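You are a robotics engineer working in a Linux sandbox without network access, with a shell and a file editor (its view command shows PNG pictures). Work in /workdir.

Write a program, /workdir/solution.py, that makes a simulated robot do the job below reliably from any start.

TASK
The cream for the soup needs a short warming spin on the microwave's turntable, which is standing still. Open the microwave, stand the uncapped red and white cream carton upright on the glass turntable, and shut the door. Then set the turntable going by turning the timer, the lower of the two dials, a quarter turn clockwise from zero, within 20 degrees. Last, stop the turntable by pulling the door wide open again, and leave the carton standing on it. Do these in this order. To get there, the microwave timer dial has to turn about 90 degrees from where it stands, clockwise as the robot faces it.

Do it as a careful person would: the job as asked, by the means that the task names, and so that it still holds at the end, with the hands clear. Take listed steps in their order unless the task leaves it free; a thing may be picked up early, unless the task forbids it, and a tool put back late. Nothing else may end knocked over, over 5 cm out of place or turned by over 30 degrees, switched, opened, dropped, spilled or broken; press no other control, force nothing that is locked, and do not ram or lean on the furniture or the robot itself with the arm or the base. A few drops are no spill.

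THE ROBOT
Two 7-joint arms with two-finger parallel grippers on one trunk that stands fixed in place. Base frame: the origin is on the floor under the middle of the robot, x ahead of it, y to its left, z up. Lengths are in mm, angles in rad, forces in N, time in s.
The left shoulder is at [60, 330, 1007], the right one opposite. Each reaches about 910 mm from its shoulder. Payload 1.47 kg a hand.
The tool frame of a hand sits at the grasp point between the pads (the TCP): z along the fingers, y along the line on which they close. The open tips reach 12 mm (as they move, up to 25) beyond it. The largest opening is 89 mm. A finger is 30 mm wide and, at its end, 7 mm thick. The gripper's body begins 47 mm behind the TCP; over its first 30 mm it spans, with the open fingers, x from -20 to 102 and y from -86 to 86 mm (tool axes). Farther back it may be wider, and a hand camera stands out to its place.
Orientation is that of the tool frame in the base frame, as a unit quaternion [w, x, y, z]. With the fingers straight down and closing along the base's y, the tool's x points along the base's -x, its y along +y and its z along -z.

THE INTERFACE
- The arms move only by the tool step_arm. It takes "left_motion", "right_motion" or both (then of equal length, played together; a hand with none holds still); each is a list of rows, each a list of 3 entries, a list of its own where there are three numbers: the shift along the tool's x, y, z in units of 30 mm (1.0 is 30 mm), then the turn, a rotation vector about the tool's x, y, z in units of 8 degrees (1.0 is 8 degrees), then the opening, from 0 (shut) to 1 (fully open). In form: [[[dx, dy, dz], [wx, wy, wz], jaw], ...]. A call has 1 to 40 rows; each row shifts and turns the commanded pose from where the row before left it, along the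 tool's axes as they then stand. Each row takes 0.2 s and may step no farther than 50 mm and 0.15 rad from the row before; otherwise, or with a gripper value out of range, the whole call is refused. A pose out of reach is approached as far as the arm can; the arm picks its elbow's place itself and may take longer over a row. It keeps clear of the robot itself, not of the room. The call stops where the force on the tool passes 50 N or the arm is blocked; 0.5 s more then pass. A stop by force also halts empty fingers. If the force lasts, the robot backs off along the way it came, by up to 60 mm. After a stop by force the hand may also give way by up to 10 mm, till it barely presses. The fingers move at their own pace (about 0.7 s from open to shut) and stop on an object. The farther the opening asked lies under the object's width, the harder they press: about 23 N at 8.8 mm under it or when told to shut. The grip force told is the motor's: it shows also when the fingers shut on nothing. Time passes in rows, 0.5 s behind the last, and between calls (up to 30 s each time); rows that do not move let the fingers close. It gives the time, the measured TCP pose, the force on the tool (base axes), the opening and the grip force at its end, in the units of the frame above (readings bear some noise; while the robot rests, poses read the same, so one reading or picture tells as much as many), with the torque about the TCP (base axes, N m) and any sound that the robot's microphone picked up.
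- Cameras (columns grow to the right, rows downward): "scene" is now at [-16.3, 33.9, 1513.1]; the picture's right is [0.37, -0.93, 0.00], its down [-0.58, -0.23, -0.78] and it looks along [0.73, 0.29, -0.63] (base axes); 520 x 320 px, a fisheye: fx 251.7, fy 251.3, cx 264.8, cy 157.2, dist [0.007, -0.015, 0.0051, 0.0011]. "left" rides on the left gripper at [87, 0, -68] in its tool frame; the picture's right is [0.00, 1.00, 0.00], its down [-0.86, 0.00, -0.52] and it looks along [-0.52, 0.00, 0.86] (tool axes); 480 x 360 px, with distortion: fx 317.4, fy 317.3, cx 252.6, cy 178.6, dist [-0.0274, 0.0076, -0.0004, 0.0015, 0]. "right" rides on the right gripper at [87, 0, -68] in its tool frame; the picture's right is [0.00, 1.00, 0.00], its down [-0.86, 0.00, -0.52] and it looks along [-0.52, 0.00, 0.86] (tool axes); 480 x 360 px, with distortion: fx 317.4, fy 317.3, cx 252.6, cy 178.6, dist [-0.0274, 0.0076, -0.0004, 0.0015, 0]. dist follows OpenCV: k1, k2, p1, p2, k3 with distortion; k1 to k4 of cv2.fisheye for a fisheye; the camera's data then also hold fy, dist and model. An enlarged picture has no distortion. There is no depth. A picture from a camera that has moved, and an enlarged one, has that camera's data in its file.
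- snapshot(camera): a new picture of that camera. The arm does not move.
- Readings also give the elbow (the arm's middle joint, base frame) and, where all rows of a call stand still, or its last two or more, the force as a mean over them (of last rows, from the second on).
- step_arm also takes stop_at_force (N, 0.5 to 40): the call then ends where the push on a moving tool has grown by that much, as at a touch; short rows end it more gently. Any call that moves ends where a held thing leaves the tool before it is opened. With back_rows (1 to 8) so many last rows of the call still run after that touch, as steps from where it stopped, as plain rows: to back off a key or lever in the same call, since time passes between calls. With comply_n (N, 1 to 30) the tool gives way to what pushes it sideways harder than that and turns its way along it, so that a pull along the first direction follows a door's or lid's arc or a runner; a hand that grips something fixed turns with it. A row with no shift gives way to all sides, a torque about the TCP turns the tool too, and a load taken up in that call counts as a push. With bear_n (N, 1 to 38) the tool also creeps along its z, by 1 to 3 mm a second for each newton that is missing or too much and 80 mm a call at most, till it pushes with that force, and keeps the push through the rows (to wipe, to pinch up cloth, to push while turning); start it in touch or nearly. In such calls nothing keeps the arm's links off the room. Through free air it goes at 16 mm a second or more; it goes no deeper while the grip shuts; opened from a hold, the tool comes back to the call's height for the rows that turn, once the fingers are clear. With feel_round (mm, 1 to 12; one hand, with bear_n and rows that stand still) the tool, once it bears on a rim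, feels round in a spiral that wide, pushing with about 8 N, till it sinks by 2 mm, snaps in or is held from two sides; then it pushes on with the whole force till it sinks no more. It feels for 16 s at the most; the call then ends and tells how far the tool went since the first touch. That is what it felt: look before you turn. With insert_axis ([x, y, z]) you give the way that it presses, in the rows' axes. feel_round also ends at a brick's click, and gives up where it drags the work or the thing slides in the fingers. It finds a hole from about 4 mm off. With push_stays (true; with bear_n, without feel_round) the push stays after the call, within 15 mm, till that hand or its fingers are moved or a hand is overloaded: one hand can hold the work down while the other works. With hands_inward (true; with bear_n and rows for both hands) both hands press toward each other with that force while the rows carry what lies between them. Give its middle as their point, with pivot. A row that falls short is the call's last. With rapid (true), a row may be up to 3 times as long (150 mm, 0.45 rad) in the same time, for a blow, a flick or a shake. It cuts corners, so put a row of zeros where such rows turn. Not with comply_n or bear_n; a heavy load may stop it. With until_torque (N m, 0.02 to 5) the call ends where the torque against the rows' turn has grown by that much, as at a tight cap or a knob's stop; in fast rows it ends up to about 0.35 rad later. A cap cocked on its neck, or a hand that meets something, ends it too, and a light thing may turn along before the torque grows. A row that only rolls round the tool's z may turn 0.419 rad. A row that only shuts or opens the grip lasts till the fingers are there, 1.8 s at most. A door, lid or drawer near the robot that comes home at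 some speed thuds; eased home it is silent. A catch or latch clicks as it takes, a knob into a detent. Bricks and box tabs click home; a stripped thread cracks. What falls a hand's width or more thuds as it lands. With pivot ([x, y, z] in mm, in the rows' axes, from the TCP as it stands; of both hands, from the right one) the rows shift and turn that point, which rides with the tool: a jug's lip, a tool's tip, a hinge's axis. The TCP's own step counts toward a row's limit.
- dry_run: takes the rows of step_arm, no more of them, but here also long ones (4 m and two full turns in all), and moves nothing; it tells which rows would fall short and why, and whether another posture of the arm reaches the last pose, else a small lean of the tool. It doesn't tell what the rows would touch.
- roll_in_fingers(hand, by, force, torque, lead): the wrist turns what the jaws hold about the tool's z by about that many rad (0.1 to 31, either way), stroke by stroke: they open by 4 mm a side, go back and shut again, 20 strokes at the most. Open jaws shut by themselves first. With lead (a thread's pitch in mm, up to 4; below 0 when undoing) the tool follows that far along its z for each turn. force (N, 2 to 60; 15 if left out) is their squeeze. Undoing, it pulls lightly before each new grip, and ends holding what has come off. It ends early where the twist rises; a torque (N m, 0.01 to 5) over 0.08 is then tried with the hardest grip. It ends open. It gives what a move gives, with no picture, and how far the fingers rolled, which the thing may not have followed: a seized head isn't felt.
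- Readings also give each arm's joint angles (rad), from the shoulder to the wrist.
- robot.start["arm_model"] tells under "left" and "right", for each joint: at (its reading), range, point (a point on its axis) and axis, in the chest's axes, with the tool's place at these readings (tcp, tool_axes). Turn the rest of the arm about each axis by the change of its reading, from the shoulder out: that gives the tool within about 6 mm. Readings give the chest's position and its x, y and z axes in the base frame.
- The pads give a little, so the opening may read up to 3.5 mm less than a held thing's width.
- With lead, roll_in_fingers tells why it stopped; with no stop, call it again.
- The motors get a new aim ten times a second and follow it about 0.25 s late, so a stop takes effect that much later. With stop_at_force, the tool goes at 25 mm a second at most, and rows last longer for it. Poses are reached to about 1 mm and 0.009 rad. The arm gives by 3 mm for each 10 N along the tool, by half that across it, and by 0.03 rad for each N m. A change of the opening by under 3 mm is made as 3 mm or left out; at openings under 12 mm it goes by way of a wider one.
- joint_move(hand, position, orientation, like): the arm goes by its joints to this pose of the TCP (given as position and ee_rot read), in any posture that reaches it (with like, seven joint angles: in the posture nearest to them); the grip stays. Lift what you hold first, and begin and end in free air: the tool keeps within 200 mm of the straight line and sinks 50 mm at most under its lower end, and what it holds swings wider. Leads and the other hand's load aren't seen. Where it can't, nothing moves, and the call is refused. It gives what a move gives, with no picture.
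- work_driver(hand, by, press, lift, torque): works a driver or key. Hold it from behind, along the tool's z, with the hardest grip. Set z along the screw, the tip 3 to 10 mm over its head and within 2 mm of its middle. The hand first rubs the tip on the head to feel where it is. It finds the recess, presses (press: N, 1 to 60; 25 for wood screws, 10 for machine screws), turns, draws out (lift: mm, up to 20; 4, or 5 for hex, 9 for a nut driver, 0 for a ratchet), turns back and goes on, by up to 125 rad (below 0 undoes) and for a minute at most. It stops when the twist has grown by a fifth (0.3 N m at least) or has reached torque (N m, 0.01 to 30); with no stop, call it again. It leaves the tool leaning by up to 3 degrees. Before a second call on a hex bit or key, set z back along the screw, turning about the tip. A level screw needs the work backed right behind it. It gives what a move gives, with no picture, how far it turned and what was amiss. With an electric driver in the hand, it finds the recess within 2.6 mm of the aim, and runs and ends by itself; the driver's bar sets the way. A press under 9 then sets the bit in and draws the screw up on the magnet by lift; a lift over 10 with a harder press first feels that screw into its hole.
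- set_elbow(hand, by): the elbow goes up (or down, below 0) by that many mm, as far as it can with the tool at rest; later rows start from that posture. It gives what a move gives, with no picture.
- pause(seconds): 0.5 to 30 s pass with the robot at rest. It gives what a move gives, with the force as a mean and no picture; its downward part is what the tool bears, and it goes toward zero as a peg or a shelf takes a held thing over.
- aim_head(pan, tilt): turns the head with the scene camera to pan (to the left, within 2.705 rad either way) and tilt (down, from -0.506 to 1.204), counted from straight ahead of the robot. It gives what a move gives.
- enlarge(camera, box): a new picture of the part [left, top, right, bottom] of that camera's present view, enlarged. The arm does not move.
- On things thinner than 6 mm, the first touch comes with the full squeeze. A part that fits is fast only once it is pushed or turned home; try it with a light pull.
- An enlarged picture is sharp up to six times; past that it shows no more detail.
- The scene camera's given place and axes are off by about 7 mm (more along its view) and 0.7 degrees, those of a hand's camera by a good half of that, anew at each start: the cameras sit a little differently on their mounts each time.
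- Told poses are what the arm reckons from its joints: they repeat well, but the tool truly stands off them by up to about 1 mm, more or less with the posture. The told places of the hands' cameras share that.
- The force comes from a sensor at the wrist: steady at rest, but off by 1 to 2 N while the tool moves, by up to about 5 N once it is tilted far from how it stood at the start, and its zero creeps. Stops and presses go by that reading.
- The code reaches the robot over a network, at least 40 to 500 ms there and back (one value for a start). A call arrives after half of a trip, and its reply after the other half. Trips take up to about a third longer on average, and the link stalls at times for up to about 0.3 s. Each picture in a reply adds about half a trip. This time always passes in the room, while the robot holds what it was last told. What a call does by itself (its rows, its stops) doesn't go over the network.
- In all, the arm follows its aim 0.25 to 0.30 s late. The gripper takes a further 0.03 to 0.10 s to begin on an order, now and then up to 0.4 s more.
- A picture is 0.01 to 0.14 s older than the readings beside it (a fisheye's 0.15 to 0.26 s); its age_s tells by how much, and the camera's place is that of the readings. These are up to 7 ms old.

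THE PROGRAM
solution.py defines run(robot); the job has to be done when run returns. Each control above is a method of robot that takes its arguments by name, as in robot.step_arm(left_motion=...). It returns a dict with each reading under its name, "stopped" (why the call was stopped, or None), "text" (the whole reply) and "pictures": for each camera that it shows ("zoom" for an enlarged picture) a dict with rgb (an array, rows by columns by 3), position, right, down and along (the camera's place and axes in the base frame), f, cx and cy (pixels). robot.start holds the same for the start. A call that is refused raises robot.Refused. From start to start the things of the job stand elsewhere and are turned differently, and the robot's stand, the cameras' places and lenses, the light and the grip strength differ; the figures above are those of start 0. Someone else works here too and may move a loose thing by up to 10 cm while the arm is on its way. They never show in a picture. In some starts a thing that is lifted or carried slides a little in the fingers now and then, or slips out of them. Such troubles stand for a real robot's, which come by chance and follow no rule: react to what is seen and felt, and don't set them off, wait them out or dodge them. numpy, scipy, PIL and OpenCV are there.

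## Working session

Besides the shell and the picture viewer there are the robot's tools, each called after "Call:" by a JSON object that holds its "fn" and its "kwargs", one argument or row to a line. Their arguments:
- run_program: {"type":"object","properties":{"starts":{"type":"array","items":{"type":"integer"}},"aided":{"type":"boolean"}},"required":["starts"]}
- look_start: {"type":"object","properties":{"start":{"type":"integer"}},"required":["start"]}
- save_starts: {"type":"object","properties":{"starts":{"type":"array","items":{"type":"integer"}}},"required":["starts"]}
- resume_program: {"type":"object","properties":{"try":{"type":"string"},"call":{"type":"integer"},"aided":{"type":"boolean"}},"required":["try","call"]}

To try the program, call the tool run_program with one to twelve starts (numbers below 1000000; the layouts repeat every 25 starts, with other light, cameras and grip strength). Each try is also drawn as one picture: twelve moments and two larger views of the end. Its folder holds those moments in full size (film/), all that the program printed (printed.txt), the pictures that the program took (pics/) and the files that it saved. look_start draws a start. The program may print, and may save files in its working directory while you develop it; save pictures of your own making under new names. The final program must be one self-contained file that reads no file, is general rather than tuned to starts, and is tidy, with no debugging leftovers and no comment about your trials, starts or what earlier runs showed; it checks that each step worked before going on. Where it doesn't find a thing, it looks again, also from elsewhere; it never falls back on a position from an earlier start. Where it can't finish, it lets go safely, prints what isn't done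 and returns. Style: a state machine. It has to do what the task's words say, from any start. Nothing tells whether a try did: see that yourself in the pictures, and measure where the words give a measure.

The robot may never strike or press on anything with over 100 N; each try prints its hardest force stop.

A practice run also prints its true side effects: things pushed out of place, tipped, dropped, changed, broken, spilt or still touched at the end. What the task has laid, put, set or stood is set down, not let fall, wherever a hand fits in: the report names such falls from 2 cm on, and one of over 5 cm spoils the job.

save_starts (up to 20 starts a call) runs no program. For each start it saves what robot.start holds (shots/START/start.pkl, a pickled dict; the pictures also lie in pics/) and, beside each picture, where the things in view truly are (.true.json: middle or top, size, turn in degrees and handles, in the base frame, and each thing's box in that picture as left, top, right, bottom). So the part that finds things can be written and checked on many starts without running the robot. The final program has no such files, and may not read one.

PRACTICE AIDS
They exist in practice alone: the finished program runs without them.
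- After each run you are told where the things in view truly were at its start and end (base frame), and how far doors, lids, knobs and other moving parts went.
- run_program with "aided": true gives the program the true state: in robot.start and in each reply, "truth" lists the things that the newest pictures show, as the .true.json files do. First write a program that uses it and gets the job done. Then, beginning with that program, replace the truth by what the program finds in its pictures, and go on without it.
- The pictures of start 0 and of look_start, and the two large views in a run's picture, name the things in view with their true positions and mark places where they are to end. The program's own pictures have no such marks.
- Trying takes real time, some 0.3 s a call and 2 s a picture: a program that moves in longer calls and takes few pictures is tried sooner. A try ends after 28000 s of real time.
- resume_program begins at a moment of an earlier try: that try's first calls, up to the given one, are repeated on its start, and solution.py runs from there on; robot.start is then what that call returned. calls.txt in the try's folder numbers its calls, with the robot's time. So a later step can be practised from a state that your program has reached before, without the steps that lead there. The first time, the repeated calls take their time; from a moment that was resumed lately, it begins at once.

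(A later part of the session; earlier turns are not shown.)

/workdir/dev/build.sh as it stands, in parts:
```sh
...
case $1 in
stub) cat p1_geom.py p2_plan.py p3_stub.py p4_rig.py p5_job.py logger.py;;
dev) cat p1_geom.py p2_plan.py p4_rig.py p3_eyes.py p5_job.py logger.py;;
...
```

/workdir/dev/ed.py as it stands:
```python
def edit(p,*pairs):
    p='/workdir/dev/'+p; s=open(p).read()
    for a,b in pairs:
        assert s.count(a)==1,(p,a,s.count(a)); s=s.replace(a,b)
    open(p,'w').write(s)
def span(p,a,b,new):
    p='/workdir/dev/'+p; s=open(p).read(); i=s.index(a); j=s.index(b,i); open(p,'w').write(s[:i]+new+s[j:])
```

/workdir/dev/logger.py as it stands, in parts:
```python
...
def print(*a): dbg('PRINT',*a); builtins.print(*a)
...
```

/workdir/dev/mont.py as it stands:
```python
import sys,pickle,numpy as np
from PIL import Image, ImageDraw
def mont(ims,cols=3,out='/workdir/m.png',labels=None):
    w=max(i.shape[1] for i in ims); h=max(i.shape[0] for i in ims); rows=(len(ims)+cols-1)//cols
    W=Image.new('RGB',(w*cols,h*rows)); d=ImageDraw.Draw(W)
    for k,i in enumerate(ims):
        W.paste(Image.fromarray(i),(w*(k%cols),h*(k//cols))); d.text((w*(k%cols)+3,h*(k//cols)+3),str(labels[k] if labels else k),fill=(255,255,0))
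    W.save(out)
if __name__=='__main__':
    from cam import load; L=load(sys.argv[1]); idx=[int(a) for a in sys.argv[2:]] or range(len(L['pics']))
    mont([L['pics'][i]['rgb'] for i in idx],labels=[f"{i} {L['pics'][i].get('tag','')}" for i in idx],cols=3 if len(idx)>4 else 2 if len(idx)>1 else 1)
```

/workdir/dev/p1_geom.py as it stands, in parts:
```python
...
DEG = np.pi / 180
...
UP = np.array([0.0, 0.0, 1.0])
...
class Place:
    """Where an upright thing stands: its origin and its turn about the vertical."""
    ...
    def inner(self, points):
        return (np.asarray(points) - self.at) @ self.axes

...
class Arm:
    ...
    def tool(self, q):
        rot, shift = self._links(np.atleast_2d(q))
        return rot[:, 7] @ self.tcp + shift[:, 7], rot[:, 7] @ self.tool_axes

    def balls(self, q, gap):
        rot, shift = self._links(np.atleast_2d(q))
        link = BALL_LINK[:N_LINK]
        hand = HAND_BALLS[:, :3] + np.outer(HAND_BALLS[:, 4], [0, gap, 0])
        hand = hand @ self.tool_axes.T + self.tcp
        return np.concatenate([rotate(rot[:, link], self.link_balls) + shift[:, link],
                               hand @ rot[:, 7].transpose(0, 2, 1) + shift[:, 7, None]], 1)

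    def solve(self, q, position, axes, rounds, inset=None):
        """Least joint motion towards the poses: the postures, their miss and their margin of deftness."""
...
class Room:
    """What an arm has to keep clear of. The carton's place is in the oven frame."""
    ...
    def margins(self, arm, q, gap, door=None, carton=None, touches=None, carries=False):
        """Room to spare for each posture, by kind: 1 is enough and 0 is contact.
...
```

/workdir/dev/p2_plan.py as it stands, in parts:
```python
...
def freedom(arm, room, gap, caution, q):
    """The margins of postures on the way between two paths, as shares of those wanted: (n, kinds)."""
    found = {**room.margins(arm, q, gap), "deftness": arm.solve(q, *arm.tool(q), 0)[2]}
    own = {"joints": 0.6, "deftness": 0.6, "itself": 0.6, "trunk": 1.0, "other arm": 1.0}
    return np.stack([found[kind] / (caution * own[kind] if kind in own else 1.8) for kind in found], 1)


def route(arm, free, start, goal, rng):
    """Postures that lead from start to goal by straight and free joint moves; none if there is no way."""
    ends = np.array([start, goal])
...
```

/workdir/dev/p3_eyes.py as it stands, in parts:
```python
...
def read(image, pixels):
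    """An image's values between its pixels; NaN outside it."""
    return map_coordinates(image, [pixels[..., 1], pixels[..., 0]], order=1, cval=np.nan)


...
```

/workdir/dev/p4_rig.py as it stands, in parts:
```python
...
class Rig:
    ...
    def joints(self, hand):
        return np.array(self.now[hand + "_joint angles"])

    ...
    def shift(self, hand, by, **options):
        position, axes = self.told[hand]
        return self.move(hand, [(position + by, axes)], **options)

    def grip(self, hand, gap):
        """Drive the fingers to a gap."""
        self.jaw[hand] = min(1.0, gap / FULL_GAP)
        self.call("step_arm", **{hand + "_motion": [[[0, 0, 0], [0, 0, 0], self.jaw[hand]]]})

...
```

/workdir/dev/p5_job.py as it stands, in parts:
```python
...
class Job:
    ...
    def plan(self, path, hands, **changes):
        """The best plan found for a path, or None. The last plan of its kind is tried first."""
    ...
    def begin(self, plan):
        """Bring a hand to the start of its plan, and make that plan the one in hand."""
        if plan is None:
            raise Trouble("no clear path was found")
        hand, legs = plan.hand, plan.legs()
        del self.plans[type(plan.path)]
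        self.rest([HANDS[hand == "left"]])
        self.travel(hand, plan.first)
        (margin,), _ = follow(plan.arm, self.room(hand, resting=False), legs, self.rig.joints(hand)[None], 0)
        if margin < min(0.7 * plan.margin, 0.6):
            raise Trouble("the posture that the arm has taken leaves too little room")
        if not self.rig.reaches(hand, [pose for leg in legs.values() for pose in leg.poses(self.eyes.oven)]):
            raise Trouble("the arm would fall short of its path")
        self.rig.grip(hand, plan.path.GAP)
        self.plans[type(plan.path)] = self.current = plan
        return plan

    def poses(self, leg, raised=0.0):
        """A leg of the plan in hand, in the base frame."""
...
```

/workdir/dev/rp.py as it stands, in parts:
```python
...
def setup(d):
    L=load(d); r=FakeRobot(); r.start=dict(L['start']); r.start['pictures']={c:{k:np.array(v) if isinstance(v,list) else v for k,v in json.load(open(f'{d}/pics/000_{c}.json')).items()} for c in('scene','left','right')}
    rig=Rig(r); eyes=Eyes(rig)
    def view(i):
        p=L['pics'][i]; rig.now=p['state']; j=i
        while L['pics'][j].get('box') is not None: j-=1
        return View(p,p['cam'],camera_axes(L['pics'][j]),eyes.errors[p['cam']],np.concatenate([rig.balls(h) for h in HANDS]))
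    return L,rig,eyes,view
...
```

```bash
cd /workdir; cat > t.py <<'E'
exec(open('/workdir/dev/rp.py').read())
import time
L,rig,eyes,view=setup('runs/015_start12')
REST = np.array([1.03, -0.83, -0.47, 1.37, -0.56, 2.46, -2.19])
oven=Place(*L['oven_est']); print(oven)
for c,kw,r in L['log'][-12:]:
    print(c, np.array(r['left_position']), np.array(r['left_joint angles']), r['left_finger_gap'], r.get('stopped'))
rig.now=L['log'][-1][2]
arm=rig.arms['left']; q=rig.joints('left')
room=Room(oven,93*DEG,Place(np.array([-172.8,-366.8,0]),125*DEG),rig.balls('right'))
print({k:np.round(v,2) for k,v in room.margins(arm,np.array([q,REST]),89).items()})
print(freedom(arm,room,89,1,np.array([q,REST])))
print(arm.low,arm.high)
for c,kw,r in L['log'][-12:]:
    qq=np.array(r['left_joint angles']); print(c,freedom(arm,room,89,1,qq[None]))
E
python t.py
```

```text
Place(at=array([ 607.57, -313.54,  908.89]), yaw=np.float64(-0.7868631956222611))
step_arm [ 442.3  236.5 1432.3] [ 0.17  0.08  0.74  0.81 -1.08  2.12 -1.52] 44.5 None
joint_move [ 441.5  236.4 1432.1] [ 0.48  0.06  0.36  0.82 -1.02  2.09 -1.52] 44.5 None
step_arm [ 332.   351.  1515.4] [ 0.41 -0.17  0.28  0.75 -1.04  2.14 -1.57] 44.5 None
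step_arm [ 228.7  482.  1301.7] [ 0.75 -0.73 -0.48  1.4  -0.46  2.36 -2.4 ] 44.5 None
joint_move [ 228.5  481.8 1301. ] [ 1.01 -0.83 -0.47  1.38 -0.56  2.45 -2.2 ] 44.5 None
aim_head [ 228.5  481.7 1301. ] [ 1.01 -0.82 -0.47  1.38 -0.56  2.45 -2.2 ] 44.5 None
aim_head [ 228.4  481.7 1301. ] [ 1.01 -0.83 -0.47  1.38 -0.56  2.45 -2.2 ] 44.5 None
step_arm [ 288.3 -366.2 1111.5] [ 1.29  0.52 -0.2   1.17  0.58  0.96 -0.84] 44.5 None
joint_move [ 288.3 -366.2 1111.1] [ 1.29  0.52 -0.2   1.17  0.58  0.96 -0.84] 44.5 None
step_arm [ 288.3 -366.2 1111.2] [ 1.29  0.52 -0.2   1.17  0.58  0.96 -0.84] 88.8 None
step_arm [ 288.3 -366.2 1111.1] [ 1.29  0.52 -0.2   1.17  0.58  0.96 -0.84] 88.8 None
step_arm [ 288.6 -365.3 1213.4] [ 1.15  0.85 -0.11  0.31  0.48  1.43 -0.59] 88.8 None
{'joints': array([1.2 , 2.16]), 'itself': array([8.77, 4.8 ], dtype=float32), 'trunk': array([5.55, 7.1 ], dtype=float32), 'other arm': array([ 0.39, 13.75]), 'floors': array([13.66, 20.48], dtype=float32), 'kitchen': array([12.56, 29.91], dtype=float32), 'clutter': array([17.59, 25.21], dtype=float32), 'dials': array([15.41, 30.56], dtype=float32), 'door': array([ 4.69, 16.56], dtype=float32), 'handle': array([ 7.01, 17.34], dtype=float32), 'carton': array([14.1, 24.5], dtype=float32)}
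[[ 2.   14.61  5.55  0.39  7.59  6.98  9.77  8.56  2.61  3.9   7.84 -0.27]
 [ 3.59  8.    7.1  13.75 11.38 16.62 14.01 16.98  9.2   9.64 13.61  5.11]]
[-3.05 -2.02 -3.05 -0.05 -3.05 -1.66 -3.05] [3.05 2.06 3.05 3.16 3.05 3.11 3.05]
step_arm [[ 4.82 11.3   5.36 12.85 10.22 14.13 12.85 15.94  7.91  8.33 12.72  0.76]]
joint_move [[ 4.87 11.54  5.19 13.01 10.62 14.14 13.3  16.13  8.01  8.62 12.96  1.4 ]]
step_arm [[ 4.48 11.13  4.35 12.96 10.52 15.76 13.2  16.22  8.34  8.77 12.89  1.07]]
step_arm [[ 3.66  9.04  6.77 13.31 10.99 16.23 13.67 16.6   8.8   9.24 13.25  5.06]]
joint_move [[ 3.64  8.08  7.1  13.72 11.35 16.59 13.99 16.95  9.17  9.61 13.59  5.13]]
aim_head [[ 3.64  8.08  7.1  13.72 11.35 16.59 13.99 16.95  9.17  9.61 13.59  5.13]]
aim_head [[ 3.64  8.08  7.1  13.72 11.35 16.59 13.99 16.95  9.17  9.61 13.59  5.13]]
step_arm [[ 6.79 14.59  4.24  1.41  6.32  6.59  9.81  7.77  1.47  2.74  4.5   3.26]]
joint_move [[ 6.8  14.59  4.23  1.4   6.32  6.6   9.82  7.78  1.47  2.75  4.55  3.27]]
step_arm [[ 6.8  14.59  4.23  1.4   6.32  6.6   9.82  7.78  1.47  2.75  4.55  3.27]]
step_arm [[ 6.8  14.59  4.23  1.4   6.32  6.6   9.82  7.78  1.47  2.75  4.55  3.27]]
step_arm [[ 2.   14.61  5.55  0.39  7.59  6.98  9.77  8.56  2.61  3.9   7.84 -0.27]]
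```

```bash
cd /workdir; cat >> t.py <<'E'
rng=np.random.default_rng(0)
for caution in (1,0.6):
    free=partial(freedom,arm,room,89,caution)
    t=time.time(); w=route(arm,free,q,REST,rng); print(caution,w,time.time()-t)
    at=free(q[None])[0]
    ok=0; why=Counter()
    for i in range(500):
        d=rng.normal(0,1,7); d*=0.4/np.abs(d).max()
        qq=np.linspace(q,q+d,12); away=np.abs(qq-q).max(1,keepdims=True)
        bad=~(free(qq)>=np.minimum(1,at-0.12+2*away))
        if not bad.any(): ok+=1
        for k in np.where(bad.any(0))[0]: why[k]+=1
    print(ok,why)
for e in np.arange(0,1.3,.1):
    qq=q.copy(); qq[3]=e; print(round(e,2),free(qq[None])[0][[3,-1]])
E
python t.py | tail -20
```

```text
step_arm [[ 6.8  14.59  4.23  1.4   6.32  6.6   9.82  7.78  1.47  2.75  4.55  3.27]]
step_arm [[ 6.8  14.59  4.23  1.4   6.32  6.6   9.82  7.78  1.47  2.75  4.55  3.27]]
step_arm [[ 2.   14.61  5.55  0.39  7.59  6.98  9.77  8.56  2.61  3.9   7.84 -0.27]]
1 [] 4.026980400085449
15 Counter({np.int64(11): 328, np.int64(3): 206, np.int64(0): 134, np.int64(8): 118, np.int64(4): 60, np.int64(10): 50, np.int64(9): 49, np.int64(2): 32, np.int64(5): 1})
0.6 [] 4.256392478942871
47 Counter({np.int64(11): 319, np.int64(3): 204, np.int64(8): 100, np.int64(0): 79, np.int64(4): 40, np.int64(9): 37, np.int64(10): 33, np.int64(2): 22, np.int64(5): 2})
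0.0 [2.57 2.49]
0.1 [2.83 1.5 ]
0.2 [1.36 0.53]
0.3 [ 0.61 -0.39]
0.4 [ 1.11 -0.9 ]
0.5 [ 2.03 -0.26]
0.6 [4.01 0.6 ]
0.7 [5.99 1.46]
0.8 [5.73 2.32]
0.9 [5.53 3.15]
1.0 [5.37 3.95]
1.1 [5.11 4.73]
1.2 [5.22 5.49]
```

```bash
cd /workdir; cat > tt.py <<'E'
exec(open('/workdir/dev/ed.py').read())
edit('p2_plan.py',('''    """The margins of postures on the way between two paths, as shares of those wanted: (n, kinds)."""
    found = {**room.margins(arm, q, gap), "deftness": arm.solve(q, *arm.tool(q), 0)[2]}
''','''    """The margins of postures on the way between two paths, as shares of those wanted: (n, kinds).

    A caution under 1 also lets the way lead through singular postures.
    """
    found = room.margins(arm, q, gap)
    if caution >= 1:
        found["deftness"] = arm.solve(q, *arm.tool(q), 0)[2]
'''))
edit('p5_job.py',('''            rig.grip(hand, plan.path.GAP)
            rig.shift(hand, 110 * UP if at_carton else back, stride=15)
''','''            rig.grip(hand, plan.path.GAP)
            if at_carton:
                back = max(0, plan.path.HEIGHT + 100 - self.eyes.oven.inner(position)[2]) * UP
            rig.shift(hand, back, stride=15)
'''))
E
python tt.py; python t.py | tail -19 | head -8; for s in 11 14 0; do echo "--- $s"; grep -v -E "standing_cartons|route|carton_at|learn" runs/015_start$s/debug.txt | cut -c1-170; done
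```

```text
step_arm [[ 6.8  14.59  4.23  1.4   6.32  6.6   9.82  7.78  1.47  2.75  4.55  3.27]]
step_arm [[ 2.   14.61  5.55  0.39  7.59  6.98  9.77  8.56  2.61  3.9   7.84 -0.27]]
1 [] 3.950737476348877
15 Counter({np.int64(11): 328, np.int64(3): 206, np.int64(0): 134, np.int64(8): 118, np.int64(4): 60, np.int64(10): 50, np.int64(9): 49, np.int64(2): 32, np.int64(5): 1})
0.6 [array([ 1.15,  0.85, -0.11,  0.31,  0.48,  1.43, -0.59]), array([ 1.03, -0.83, -0.47,  1.37, -0.56,  2.46, -2.19])] 0.0022873878479003906
141 Counter({np.int64(3): 217, np.int64(8): 93, np.int64(0): 75, np.int64(10): 43, np.int64(4): 43, np.int64(9): 31, np.int64(2): 15, np.int64(5): 1})
0.0 [2.57 9.47]
0.1 [2.83 9.09]
--- 11
   0.0 == find_oven
  26.5 == check
  30.3     door_scores #6 1 0.72
  32.8 FAULT offset
  32.8 == measure_oven
  32.8     plan #8 ViewPath right m1.40 [ -0.  15. 340.  28.  53.]
  43.3 == shift_carton
  43.3     plan #10 LoadPath right m0.76 [ 117.    1.  -98. -265.   88. -220.   63.  154.   28.]
  43.3     plan #10 ShiftPath left m1.16 [-29.  25. -34.   6.  16.]
  67.9 PRINT Trouble in shift_carton: the carton stands 81 mm and 17 degrees from where it was
  67.9 == let_go
  72.3 == check
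  80.3     door_scores #13 1 0.72
  82.8 == shift_carton
  82.8     plan #15 LoadPath right m0.80 [ 104.    1.  -99. -272.   83. -197.   65.  160.   29.]
  82.8     plan #15 ShiftPath left m1.16 [-46.  25. -30.   8.  17.]
 111.3     carton_sag #19 [-0.22, 0.95]
 115.2     carton_sag #20 [-0.03, 0.95]
 119.1     carton_sag #21 [-0.61, 0.98]
 123.0     carton_sag #22 [-0.26, 0.97]
 126.4    step left stopped in row 9 (left hand): the force on the tool changed  [190.6, -484.4, 1006.8] [-0.6, -2.0, 2.2] 54.5 
 130.0 == check
 138.6     door_scores #24 1 0.72
 141.1 == open_door
 141.1     plan #26 DoorPath right m1.27 [ 49.  22. 141. -13.  -3.  13.]
 162.6 PRINT Trouble in open_door: FAULT open
 162.6 == let_go
 166.0 == check
 171.4     door_scores #31 37 0.40
 174.1     door_scores #33 37 0.50
 176.8 == open_door
 176.8     plan #35 DoorPath right m1.40 [ 48.  11. 125.   2.   1.  11.]
 205.4 == check
 215.0     door_scores #39 93 0.64
 217.5 FAULT offset2
 217.5 == load_carton
 217.5     plan #42 LoadPath right m0.46 [ 105.    0.  -86. -271.   83. -196.   65.  178.   29.]
 245.8 PRINT Trouble in load_carton: the carton stands 58 mm and 1 degrees from where it was
 245.8 == let_go
 250.1 == check
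 261.4     door_scores #45 93 0.64
 263.9 == load_carton
 263.9     plan #48 LoadPath right m0.76 [ 105.    0. -112. -259.   85. -188.   65.  169.   28.]
 295.2     carton_sag #52 [0.75, 0.64]
 298.6     carton_sag #53 [-0.30, 0.61]
 301.0     carton_sag #54 [0.00, 0.60]
 301.0 PRINT Trouble in load_carton: FAULT hold 3
 301.0 == let_go
 307.8    step right stopped in row 27 (right hand): the force on the tool change [423.6, -466.9, 964.2] [-0.7, 0.7, -1.7] 54.8 
 315.1    step right stopped in row 7 (right hand): the force on the tool changed [189.1, -483.8, 965.3] [-0.4, 0.4, -2.5] 54.8 
 319.0 == check
 331.0     door_scores #56 93 0.64
 333.5 == load_carton
 333.5     plan #59 LoadPath right m0.78 [ 105.    0. -116. -243.   89. -194.   65.  169.   27.]
 364.1     carton_sag #63 [1.91, 0.46]
 367.4     carton_sag #64 [0.20, 0.64]
 369.8     carton_sag #65 [0.34, 0.59]
 378.1     carton_sag #66 [0.30, 0.65]
 378.1 PRINT Trouble in load_carton: FAULT hold 7
 378.1 == let_go
 388.9    step right stopped in row 29 (right hand): the force on the tool change [420.8, -471.0, 964.0] [-0.5, -0.3, -0.4] 54.8 
 396.1    step right stopped in row 6 (right hand): the force on the tool changed [188.6, -483.5, 964.9] [-0.6, 0.1, -1.1] 54.8 
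 399.9 == check
 414.1     door_scores #68 93 0.64
 416.7 == load_carton
 416.7     plan #71 LoadPath right m0.79 [ 105.    1. -111. -253.   78. -196.   65.  167.   27.]
 437.1    JOINT ERR 0.18 right [ 0.71 -0.33 -2.39  1.98  0.54  2.32 -2.52] [ 1.03 -0.27 -2.73  1.96  0.55  2.37 -2.61] [ 0.87 -0.29 -2.55  1.97  0.55  2.35 -2.57]
 451.8     carton_sag #75 [0.67, 0.64]
 455.1     carton_sag #76 [0.54, 0.61]
 457.4     carton_sag #77 [0.54, 0.63]
 465.6     carton_sag #78 [0.20, 0.66]
 468.6    step right stopped in row 7 (right hand): the force on the tool changed [563.8, -594.6, 1015.6] [-1.0, 0.4, 0.2] 54.8 
 475.5 == check
 492.1     door_scores #80 93 0.63
 494.6 FAULT blind
 498.9 FAULT blind
 504.1 FAULT blind
 504.1     plan #92 ViewPath right m1.40 [  2.  15. 340.  56.  56.]
 514.3 == shut_door
 514.3     plan #94 DoorPath right m1.21 [ 49.  54. 132. -14.  -1.   2.]
 537.3 PRINT Trouble in shut_door: FAULT shut
 537.3 == let_go
 540.7 == check
 546.4     door_scores #96 31 0.77
 546.4 == shut_door
 546.4     plan #96 DoorPath right m1.27 [ 49.  56. 140. -14.  -0. -13.]
 565.3    step right stopped in row 7 (right hand): the force on the tool changed [323.0, -549.0, 1050.9] [-6.1, -0.2, 0.0] 11.6 : click
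stopped in row 7 (right hand): t
 568.9 == check
 574.2     door_scores #98 1 0.72
 574.2 == set_timer
 574.2     plan #98 DialPath right m1.15 [180. -45.]
 605.4     ridge_angle #100 0 90.4
 618.8     ridge_angle #102 98 63.5
 618.8 FAULT timer
 618.8     ridge_angle #104 97 4.9
 618.8 FAULT timer
 618.8 PRINT Trouble in set_timer: the timer was not seen clearly
 618.8 == let_go
 618.8 == check
 648.7     door_scores #106 0 0.61
 648.7 == set_timer
 648.7     plan #106 DialPath right m1.15 [180. -45.]
 681.7     ridge_angle #108 80 158.3
 693.7     ridge_angle #110 96 116.2
 693.7 == check
 722.4     door_scores #112 0 0.61
 722.4 == open_door
 722.4     plan #112 DoorPath right m1.17 [ 50.  57. 137.  -9.  -0. -10.]
 738.2 PRINT Trouble in open_door: FAULT ajar
 738.2 == let_go
 741.6 == check
 746.6     door_scores #115 7 0.85
 746.6 == open_door
 746.6     plan #115 DoorPath right m1.18 [ 50.  50. 134.  -6.  -0.  -6.]
 769.8 == check
 779.0     door_scores #117 93 0.65
 781.5 == finish
 781.5 PRINT Done: the carton has had its spin, and stands on the turntable behind the open door.
--- 14
   0.0 == find_oven
  20.1 == check
  24.4     door_scores #6 0 0.79
  27.1 FAULT offset
  27.1 == measure_oven
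  27.1     plan #8 ViewPath right m1.40 [ -0.  15. 340.  46.  27.]
  39.1 == shift_carton
  39.1     plan #10 LoadPath right m1.00 [ -44.    1. -116. -244.   -8. -154.   -8.  179.   -7.]
  39.1     plan #10 ShiftPath left m1.15 [-40.  54.  -4.   7.   1.]
  58.3 PRINT Trouble in shift_carton: the carton stands 76 mm and 18 degrees from where it was
  58.3 == let_go
  63.2 == check
  70.3     door_scores #13 0 0.78
  73.0 == shift_carton
  73.0     plan #15 LoadPath right m1.00 [ -44.    1. -124. -244.  -31. -170.  -19.  179.  -13.]
  73.0     plan #15 ShiftPath left m1.15 [-58.  54.  13.  11.   1.]
  99.1     carton_sag #19 [-0.42, 0.96]
 103.1     carton_sag #20 [-0.98, 0.95]
 107.1     carton_sag #21 [-0.76, 0.95]
 110.5     carton_sag #22 [-1.40, 0.95]
 114.0    step left stopped in row 10 (left hand): the force on the tool changed [427.9, -307.2, 1008.0] [0.3, -0.2, 0.2] 54.5 
 117.8 == check
 125.5     door_scores #24 0 0.77
 128.2 == open_door
 128.2     plan #26 DoorPath left m1.40 [ 44. -26. 146.  -6.  -1.  -4.]
 155.9 PRINT Trouble in open_door: FAULT open
 155.9 == let_go
 159.2 == check
 168.3     door_scores #33 38 0.83
 170.9 == open_door
 170.9     plan #35 DoorPath left m1.40 [ 49. -27. 164.  -1.  -0.  -2.]
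 200.9 == check
 207.1     door_scores #39 92 0.40
 209.9 FAULT offset2
 209.9 == load_carton
 209.9     plan #42 LoadPath right m1.00 [ -45.    1. -131. -250.  -38. -174.  -20.  179.  -17.]
 234.1 PRINT Trouble in load_carton: the carton stands 58 mm and 0 degrees from where it was
 234.1 == let_go
 238.7 == check
 252.8     door_scores #45 92 0.40
 255.6 == load_carton
 255.6     plan #48 LoadPath right m1.00 [ -45.    1. -102. -253.  -30. -209.  -29.  179.  -17.]
 289.2     carton_sag #52 [1.19, 0.51]
 292.7     carton_sag #53 [0.35, 0.56]
 295.3     carton_sag #54 [0.91, 0.56]
 295.3 PRINT Trouble in load_carton: FAULT hold 3
 295.3 == let_go
 302.1    step right stopped in row 26 (right hand): the force on the tool change [581.3, -152.4, 963.5] [-0.5, -0.8, -1.0] 54.7 
 309.9    step right stopped in row 8 (right hand): the force on the tool changed [427.9, -307.7, 963.6] [0.0, -0.3, -1.0] 54.7 
 314.2 == check
 327.8     door_scores #56 92 0.40
 330.5 == load_carton
 330.5     plan #59 LoadPath right m1.00 [ -45.    1. -102. -252.  -30. -209.  -26.  179.  -17.]
 364.8     carton_sag #63 [0.54, 0.53]
 368.2     carton_sag #64 [0.08, 0.55]
 370.7     carton_sag #65 [-0.23, 0.54]
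 379.4     carton_sag #66 [0.35, 0.68]
 379.4 PRINT Trouble in load_carton: FAULT hold 7
 379.4 == let_go
 390.7    step right stopped in row 29 (right hand): the force on the tool change [581.1, -152.4, 964.2] [-0.1, -0.6, -0.6] 54.7 
 398.4    step right stopped in row 8 (right hand): the force on the tool changed [428.1, -307.0, 964.1] [0.6, -0.7, -1.5] 54.7 
 402.6 == check
 416.4     door_scores #68 92 0.40
 419.1 == load_carton
 419.1     plan #71 LoadPath right m1.00 [ -45.    1. -118. -274.  -30. -203.  -17.  179.  -17.]
 452.3     carton_sag #75 [0.90, 0.54]
 456.0     carton_sag #76 [0.31, 0.51]
 458.4     carton_sag #77 [-0.15, 0.59]
 467.1     carton_sag #78 [0.35, 0.68]
 470.1    step right stopped in row 7 (right hand): the force on the tool changed [781.5, -122.3, 1016.4] [0.1, -0.3, -0.5] 54.7 
 476.6 == check
 491.8     door_scores #80 92 0.42
 494.5 FAULT blind
 500.7 FAULT blind
 506.6 FAULT blind
 506.6     plan #93 ViewPath right m1.40 [  2.  15. 340.  47.   1.]
 518.2 == shut_door
 518.2     plan #95 DoorPath left m1.40 [ 45. -38. 165.  -9.   0. -10.]
 543.4 PRINT Trouble in shut_door: FAULT shut
 543.4 == let_go
 546.8 == check
 555.2     door_scores #97 31 0.63
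 555.2 == shut_door
 555.2     plan #97 DoorPath left m1.40 [ 45. -51. 165.  -9.  -0.  -9.]
 576.7    step left stopped in row 6 (left hand): the force on the tool changed  [561.5, -258.4, 1076.1] [0.4, 1.4, 0.3] 11.5 : click
stopped in row 6 (left hand): th
 580.2 == check
 589.3     door_scores #99 0 0.78
 589.3 == set_timer
 589.3     plan #99 DialPath right m1.02 [ 90. -27.]
 601.1     ridge_angle #101 0 15.7
 615.8     ridge_angle #103 97 22.7
 615.8 FAULT timer
 615.8     ridge_angle #105 95 28.5
 615.8 FAULT timer
 615.8 PRINT Trouble in set_timer: the timer was not seen clearly
 615.8 == let_go
 615.8 == check
 628.3     door_scores #107 0 0.64
 628.3 == set_timer
 628.3     plan #107 DialPath right m1.02 [ 94. -27.]
 638.9     ridge_angle #109 91 98.3
 650.6     ridge_angle #111 96 66.2
 650.6 == check
 660.1     door_scores #113 0 0.65
 660.1 == open_door
 660.1     plan #113 DoorPath left m1.40 [ 45. -57. 165.  -9.  -0.  -9.]
 680.0 PRINT Trouble in open_door: FAULT ajar
 680.0 == let_go
 684.2 == check
 693.2     door_scores #116 7 0.83
 693.2 == open_door
 693.2     plan #116 DoorPath left m1.40 [ 48. -57. 165.   0.   0.   0.]
 720.7 == check
 727.0     door_scores #118 93 0.43
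 729.9 == finish
 729.9 PRINT Done: the carton has had its spin, and stands on the turntable behind the open door.
--- 0
   0.0 == find_oven
  12.5 == check
  14.9     door_scores #6 0 0.82
  16.6 FAULT offset
  16.6 == measure_oven
  16.6     plan #8 ViewPath right m1.40 [ -0.  15. 340.  57. -46.]
  27.0 == shift_carton
  27.0     plan #10 LoadPath right m1.00 [ -29.    2.  -51. -233.  -20. -205.  -14.  179.    2.]
  27.0     plan #10 ShiftPath left m1.15 [-83.  54. -36.   7.   0.]
  46.6    JOINT ERR 0.19 left [ 0.36  0.05 -0.92  1.66  0.61  1.72 -2.01] [-0.08  0.03 -0.47  1.67  0.58  1.71 -1.99] [ 0.11  0.04 -0.66  1.67  0.59  1.71 -2.  ]
  47.7 PRINT Trouble in shift_carton: the carton stands 77 mm and 18 degrees from where it was
  47.7 == let_go
  51.4 == check
  58.9     door_scores #13 0 0.81
  60.5 == shift_carton
  60.5     plan #15 LoadPath right m1.00 [ -13.    1.  -68. -235.  -13. -193.  -10.  179.   -9.]
  60.5     plan #15 ShiftPath left m1.15 [-101.   54.   -3.    8.    3.]
  84.1     carton_sag #19 [3.07, 0.88]
  87.8     carton_sag #20 [1.97, 0.88]
  91.4     carton_sag #21 [2.28, 0.87]
  95.0     carton_sag #22 [2.57, 0.88]
  98.1    step left stopped in row 11 (left hand): the force on the tool changed [476.7, -107.0, 1007.7] [-0.1, 0.4, -0.1] 54.3 
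 101.2 == check
 109.5     door_scores #24 0 0.81
 111.2 == open_door
 111.2     plan #26 DoorPath left m1.40 [ 46. -25. 156.  -5.  -0.  -7.]
 120.8    JOINT ERR 0.17 left [ 0.77  0.09  0.02  1.89 -0.81  0.68  1.23] [ 1.13  0.1  -0.37  1.9  -0.75  0.65  1.19] [ 0.96  0.1  -0.2   1.9  -0.78  0.67  1.21]
 132.7 PRINT Trouble in open_door: FAULT open
 132.7 == let_go
 136.6 == check
 143.0     door_scores #31 38 0.49
 144.8 == open_door
 144.8     plan #33 DoorPath left m1.40 [ 49. -30. 165.  -0.  -0.  -2.]
 168.8 == check
 173.8     door_scores #37 92 0.74
 175.6 FAULT offset2
 175.6 == load_carton
 175.6     plan #40 LoadPath right m1.00 [ -13.    1.  -62. -214.  -13. -220.  -10.  179.   -9.]
 191.8 PRINT Trouble in load_carton: the carton stands 59 mm and 1 degrees from where it was
 191.8 == let_go
 195.4 == check
 205.1     door_scores #43 92 0.74
 206.8 == load_carton
 206.8     plan #46 LoadPath right m1.00 [ -14.    1.  -57. -216.  -14. -220.  -10.  179.   -9.]
 233.6     carton_sag #50 [1.08, 0.43]
 235.7     carton_sag #51 [0.72, 0.43]
 237.4     carton_sag #52 [0.42, 0.49]
 237.4 PRINT Trouble in load_carton: FAULT hold 3
 237.4 == let_go
 243.9    step right stopped in row 27 (right hand): the force on the tool change [630.2, 39.0, 964.0] [0.4, -0.4, 0.3] 54.8 
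 251.5    step right stopped in row 8 (right hand): the force on the tool changed [477.1, -109.2, 964.1] [0.3, -0.3, 0.1] 54.8 
 255.0 == check
 265.9     door_scores #54 92 0.74
 267.6 == load_carton
 267.6     plan #57 LoadPath right m1.00 [ -14.    1.  -50. -231.  -10. -229.   -8.  179.   -7.]
 296.0     carton_sag #61 [-0.40, 0.40]
 297.8     carton_sag #62 [0.88, 0.36]
 299.6     carton_sag #63 [1.18, 0.42]
 307.4     carton_sag #64 [0.98, 0.61]
 307.4 PRINT Trouble in load_carton: FAULT hold 7
 307.4 == let_go
 317.9    step right stopped in row 30 (right hand): the force on the tool change [630.1, 30.3, 963.1] [0.7, -0.5, 0.1] 54.8 
 325.5    step right stopped in row 8 (right hand): the force on the tool changed [477.7, -110.2, 963.3] [0.9, -0.5, 0.0] 54.8 
 329.1 == check
 341.4     door_scores #66 92 0.74
 343.1 == load_carton
 343.1     plan #69 LoadPath right m1.00 [ -14.    1.  -50. -254.  -11. -230.   -9.  179.   -8.]
 371.6     carton_sag #73 [0.30, 0.47]
 373.6     carton_sag #74 [0.90, 0.40]
 375.3     carton_sag #75 [0.40, 0.48]
 383.3     carton_sag #76 [1.19, 0.65]
 385.7    step right stopped in row 7 (right hand): the force on the tool changed [830.0, 79.0, 1016.0] [0.7, 0.0, 0.9] 54.8 
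 391.9 == check
 404.9     door_scores #78 92 0.74
 406.6 FAULT blind
 410.5 FAULT blind
 414.4 FAULT blind
 414.4     plan #92 ViewPath right m1.40 [  2.  15. 340.  52.   2.]
 426.0 == shut_door
 426.0     plan #94 DoorPath left m1.40 [ 49. -35. 165.  -0.  -0.  -0.]
 447.4 PRINT Trouble in shut_door: FAULT shut
 447.4 == let_go
 450.4 == check
 457.3     door_scores #96 31 0.83
 457.3 == shut_door
 457.3     plan #96 DoorPath left m1.40 [ 49.   1. 165.   1.   1.   2.]
 476.4    step left stopped in row 7 (left hand): the force on the tool changed  [613.1, -57.6, 1076.5] [-1.1, 1.1, 0.6] 12.1 : click
stopped in row 7 (left hand): th
 479.2 == check
 485.6     door_scores #98 1 0.82
 485.6 == set_timer
 485.6     plan #98 DialPath right m1.01 [ 88. -26.]
 495.6     ridge_angle #100 0 22.7
 507.8     ridge_angle #102 99 27.2
 507.8 FAULT timer
 507.8     ridge_angle #104 98 46.8
 507.8 FAULT timer
 507.8 PRINT Trouble in set_timer: the timer was not seen clearly
 507.8 == let_go
 507.8 == check
 519.4     door_scores #106 0 0.70
 519.4 == set_timer
 519.4     plan #106 DialPath right m1.01 [ 90. -26.]
 528.2     ridge_angle #108 93 63.7
 538.5     ridge_angle #110 96 69.0
 538.5 == check
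 546.2     door_scores #112 0 0.71
 546.2 == open_door
 546.2     plan #112 DoorPath left m1.40 [ 48. -10. 162.  -0.   1.   1.]
 565.3 PRINT Trouble in open_door: FAULT ajar
 565.3 == let_go
 568.3 == check
 576.3     door_scores #115 7 0.91
 576.3 == open_door
 576.3     plan #115 DoorPath left m1.40 [ 49.  -9. 165.  -0.  -0.   1.]
 584.8    JOINT ERR 0.37 left [ 0.7  -0.03  0.1   2.   -0.7   0.69  1.12] [ 1.07 -0.03 -0.26  1.99 -0.72  0.7   1.13] [ 0.7  -0.03  0.1   2.   -0.7   0.69  1.12]
 600.5 == check
 605.5     door_scores #117 92 0.77
 607.3 == finish
 607.3 PRINT Done: the carton has had its spin, and stands on the turntable behind the open door.
```

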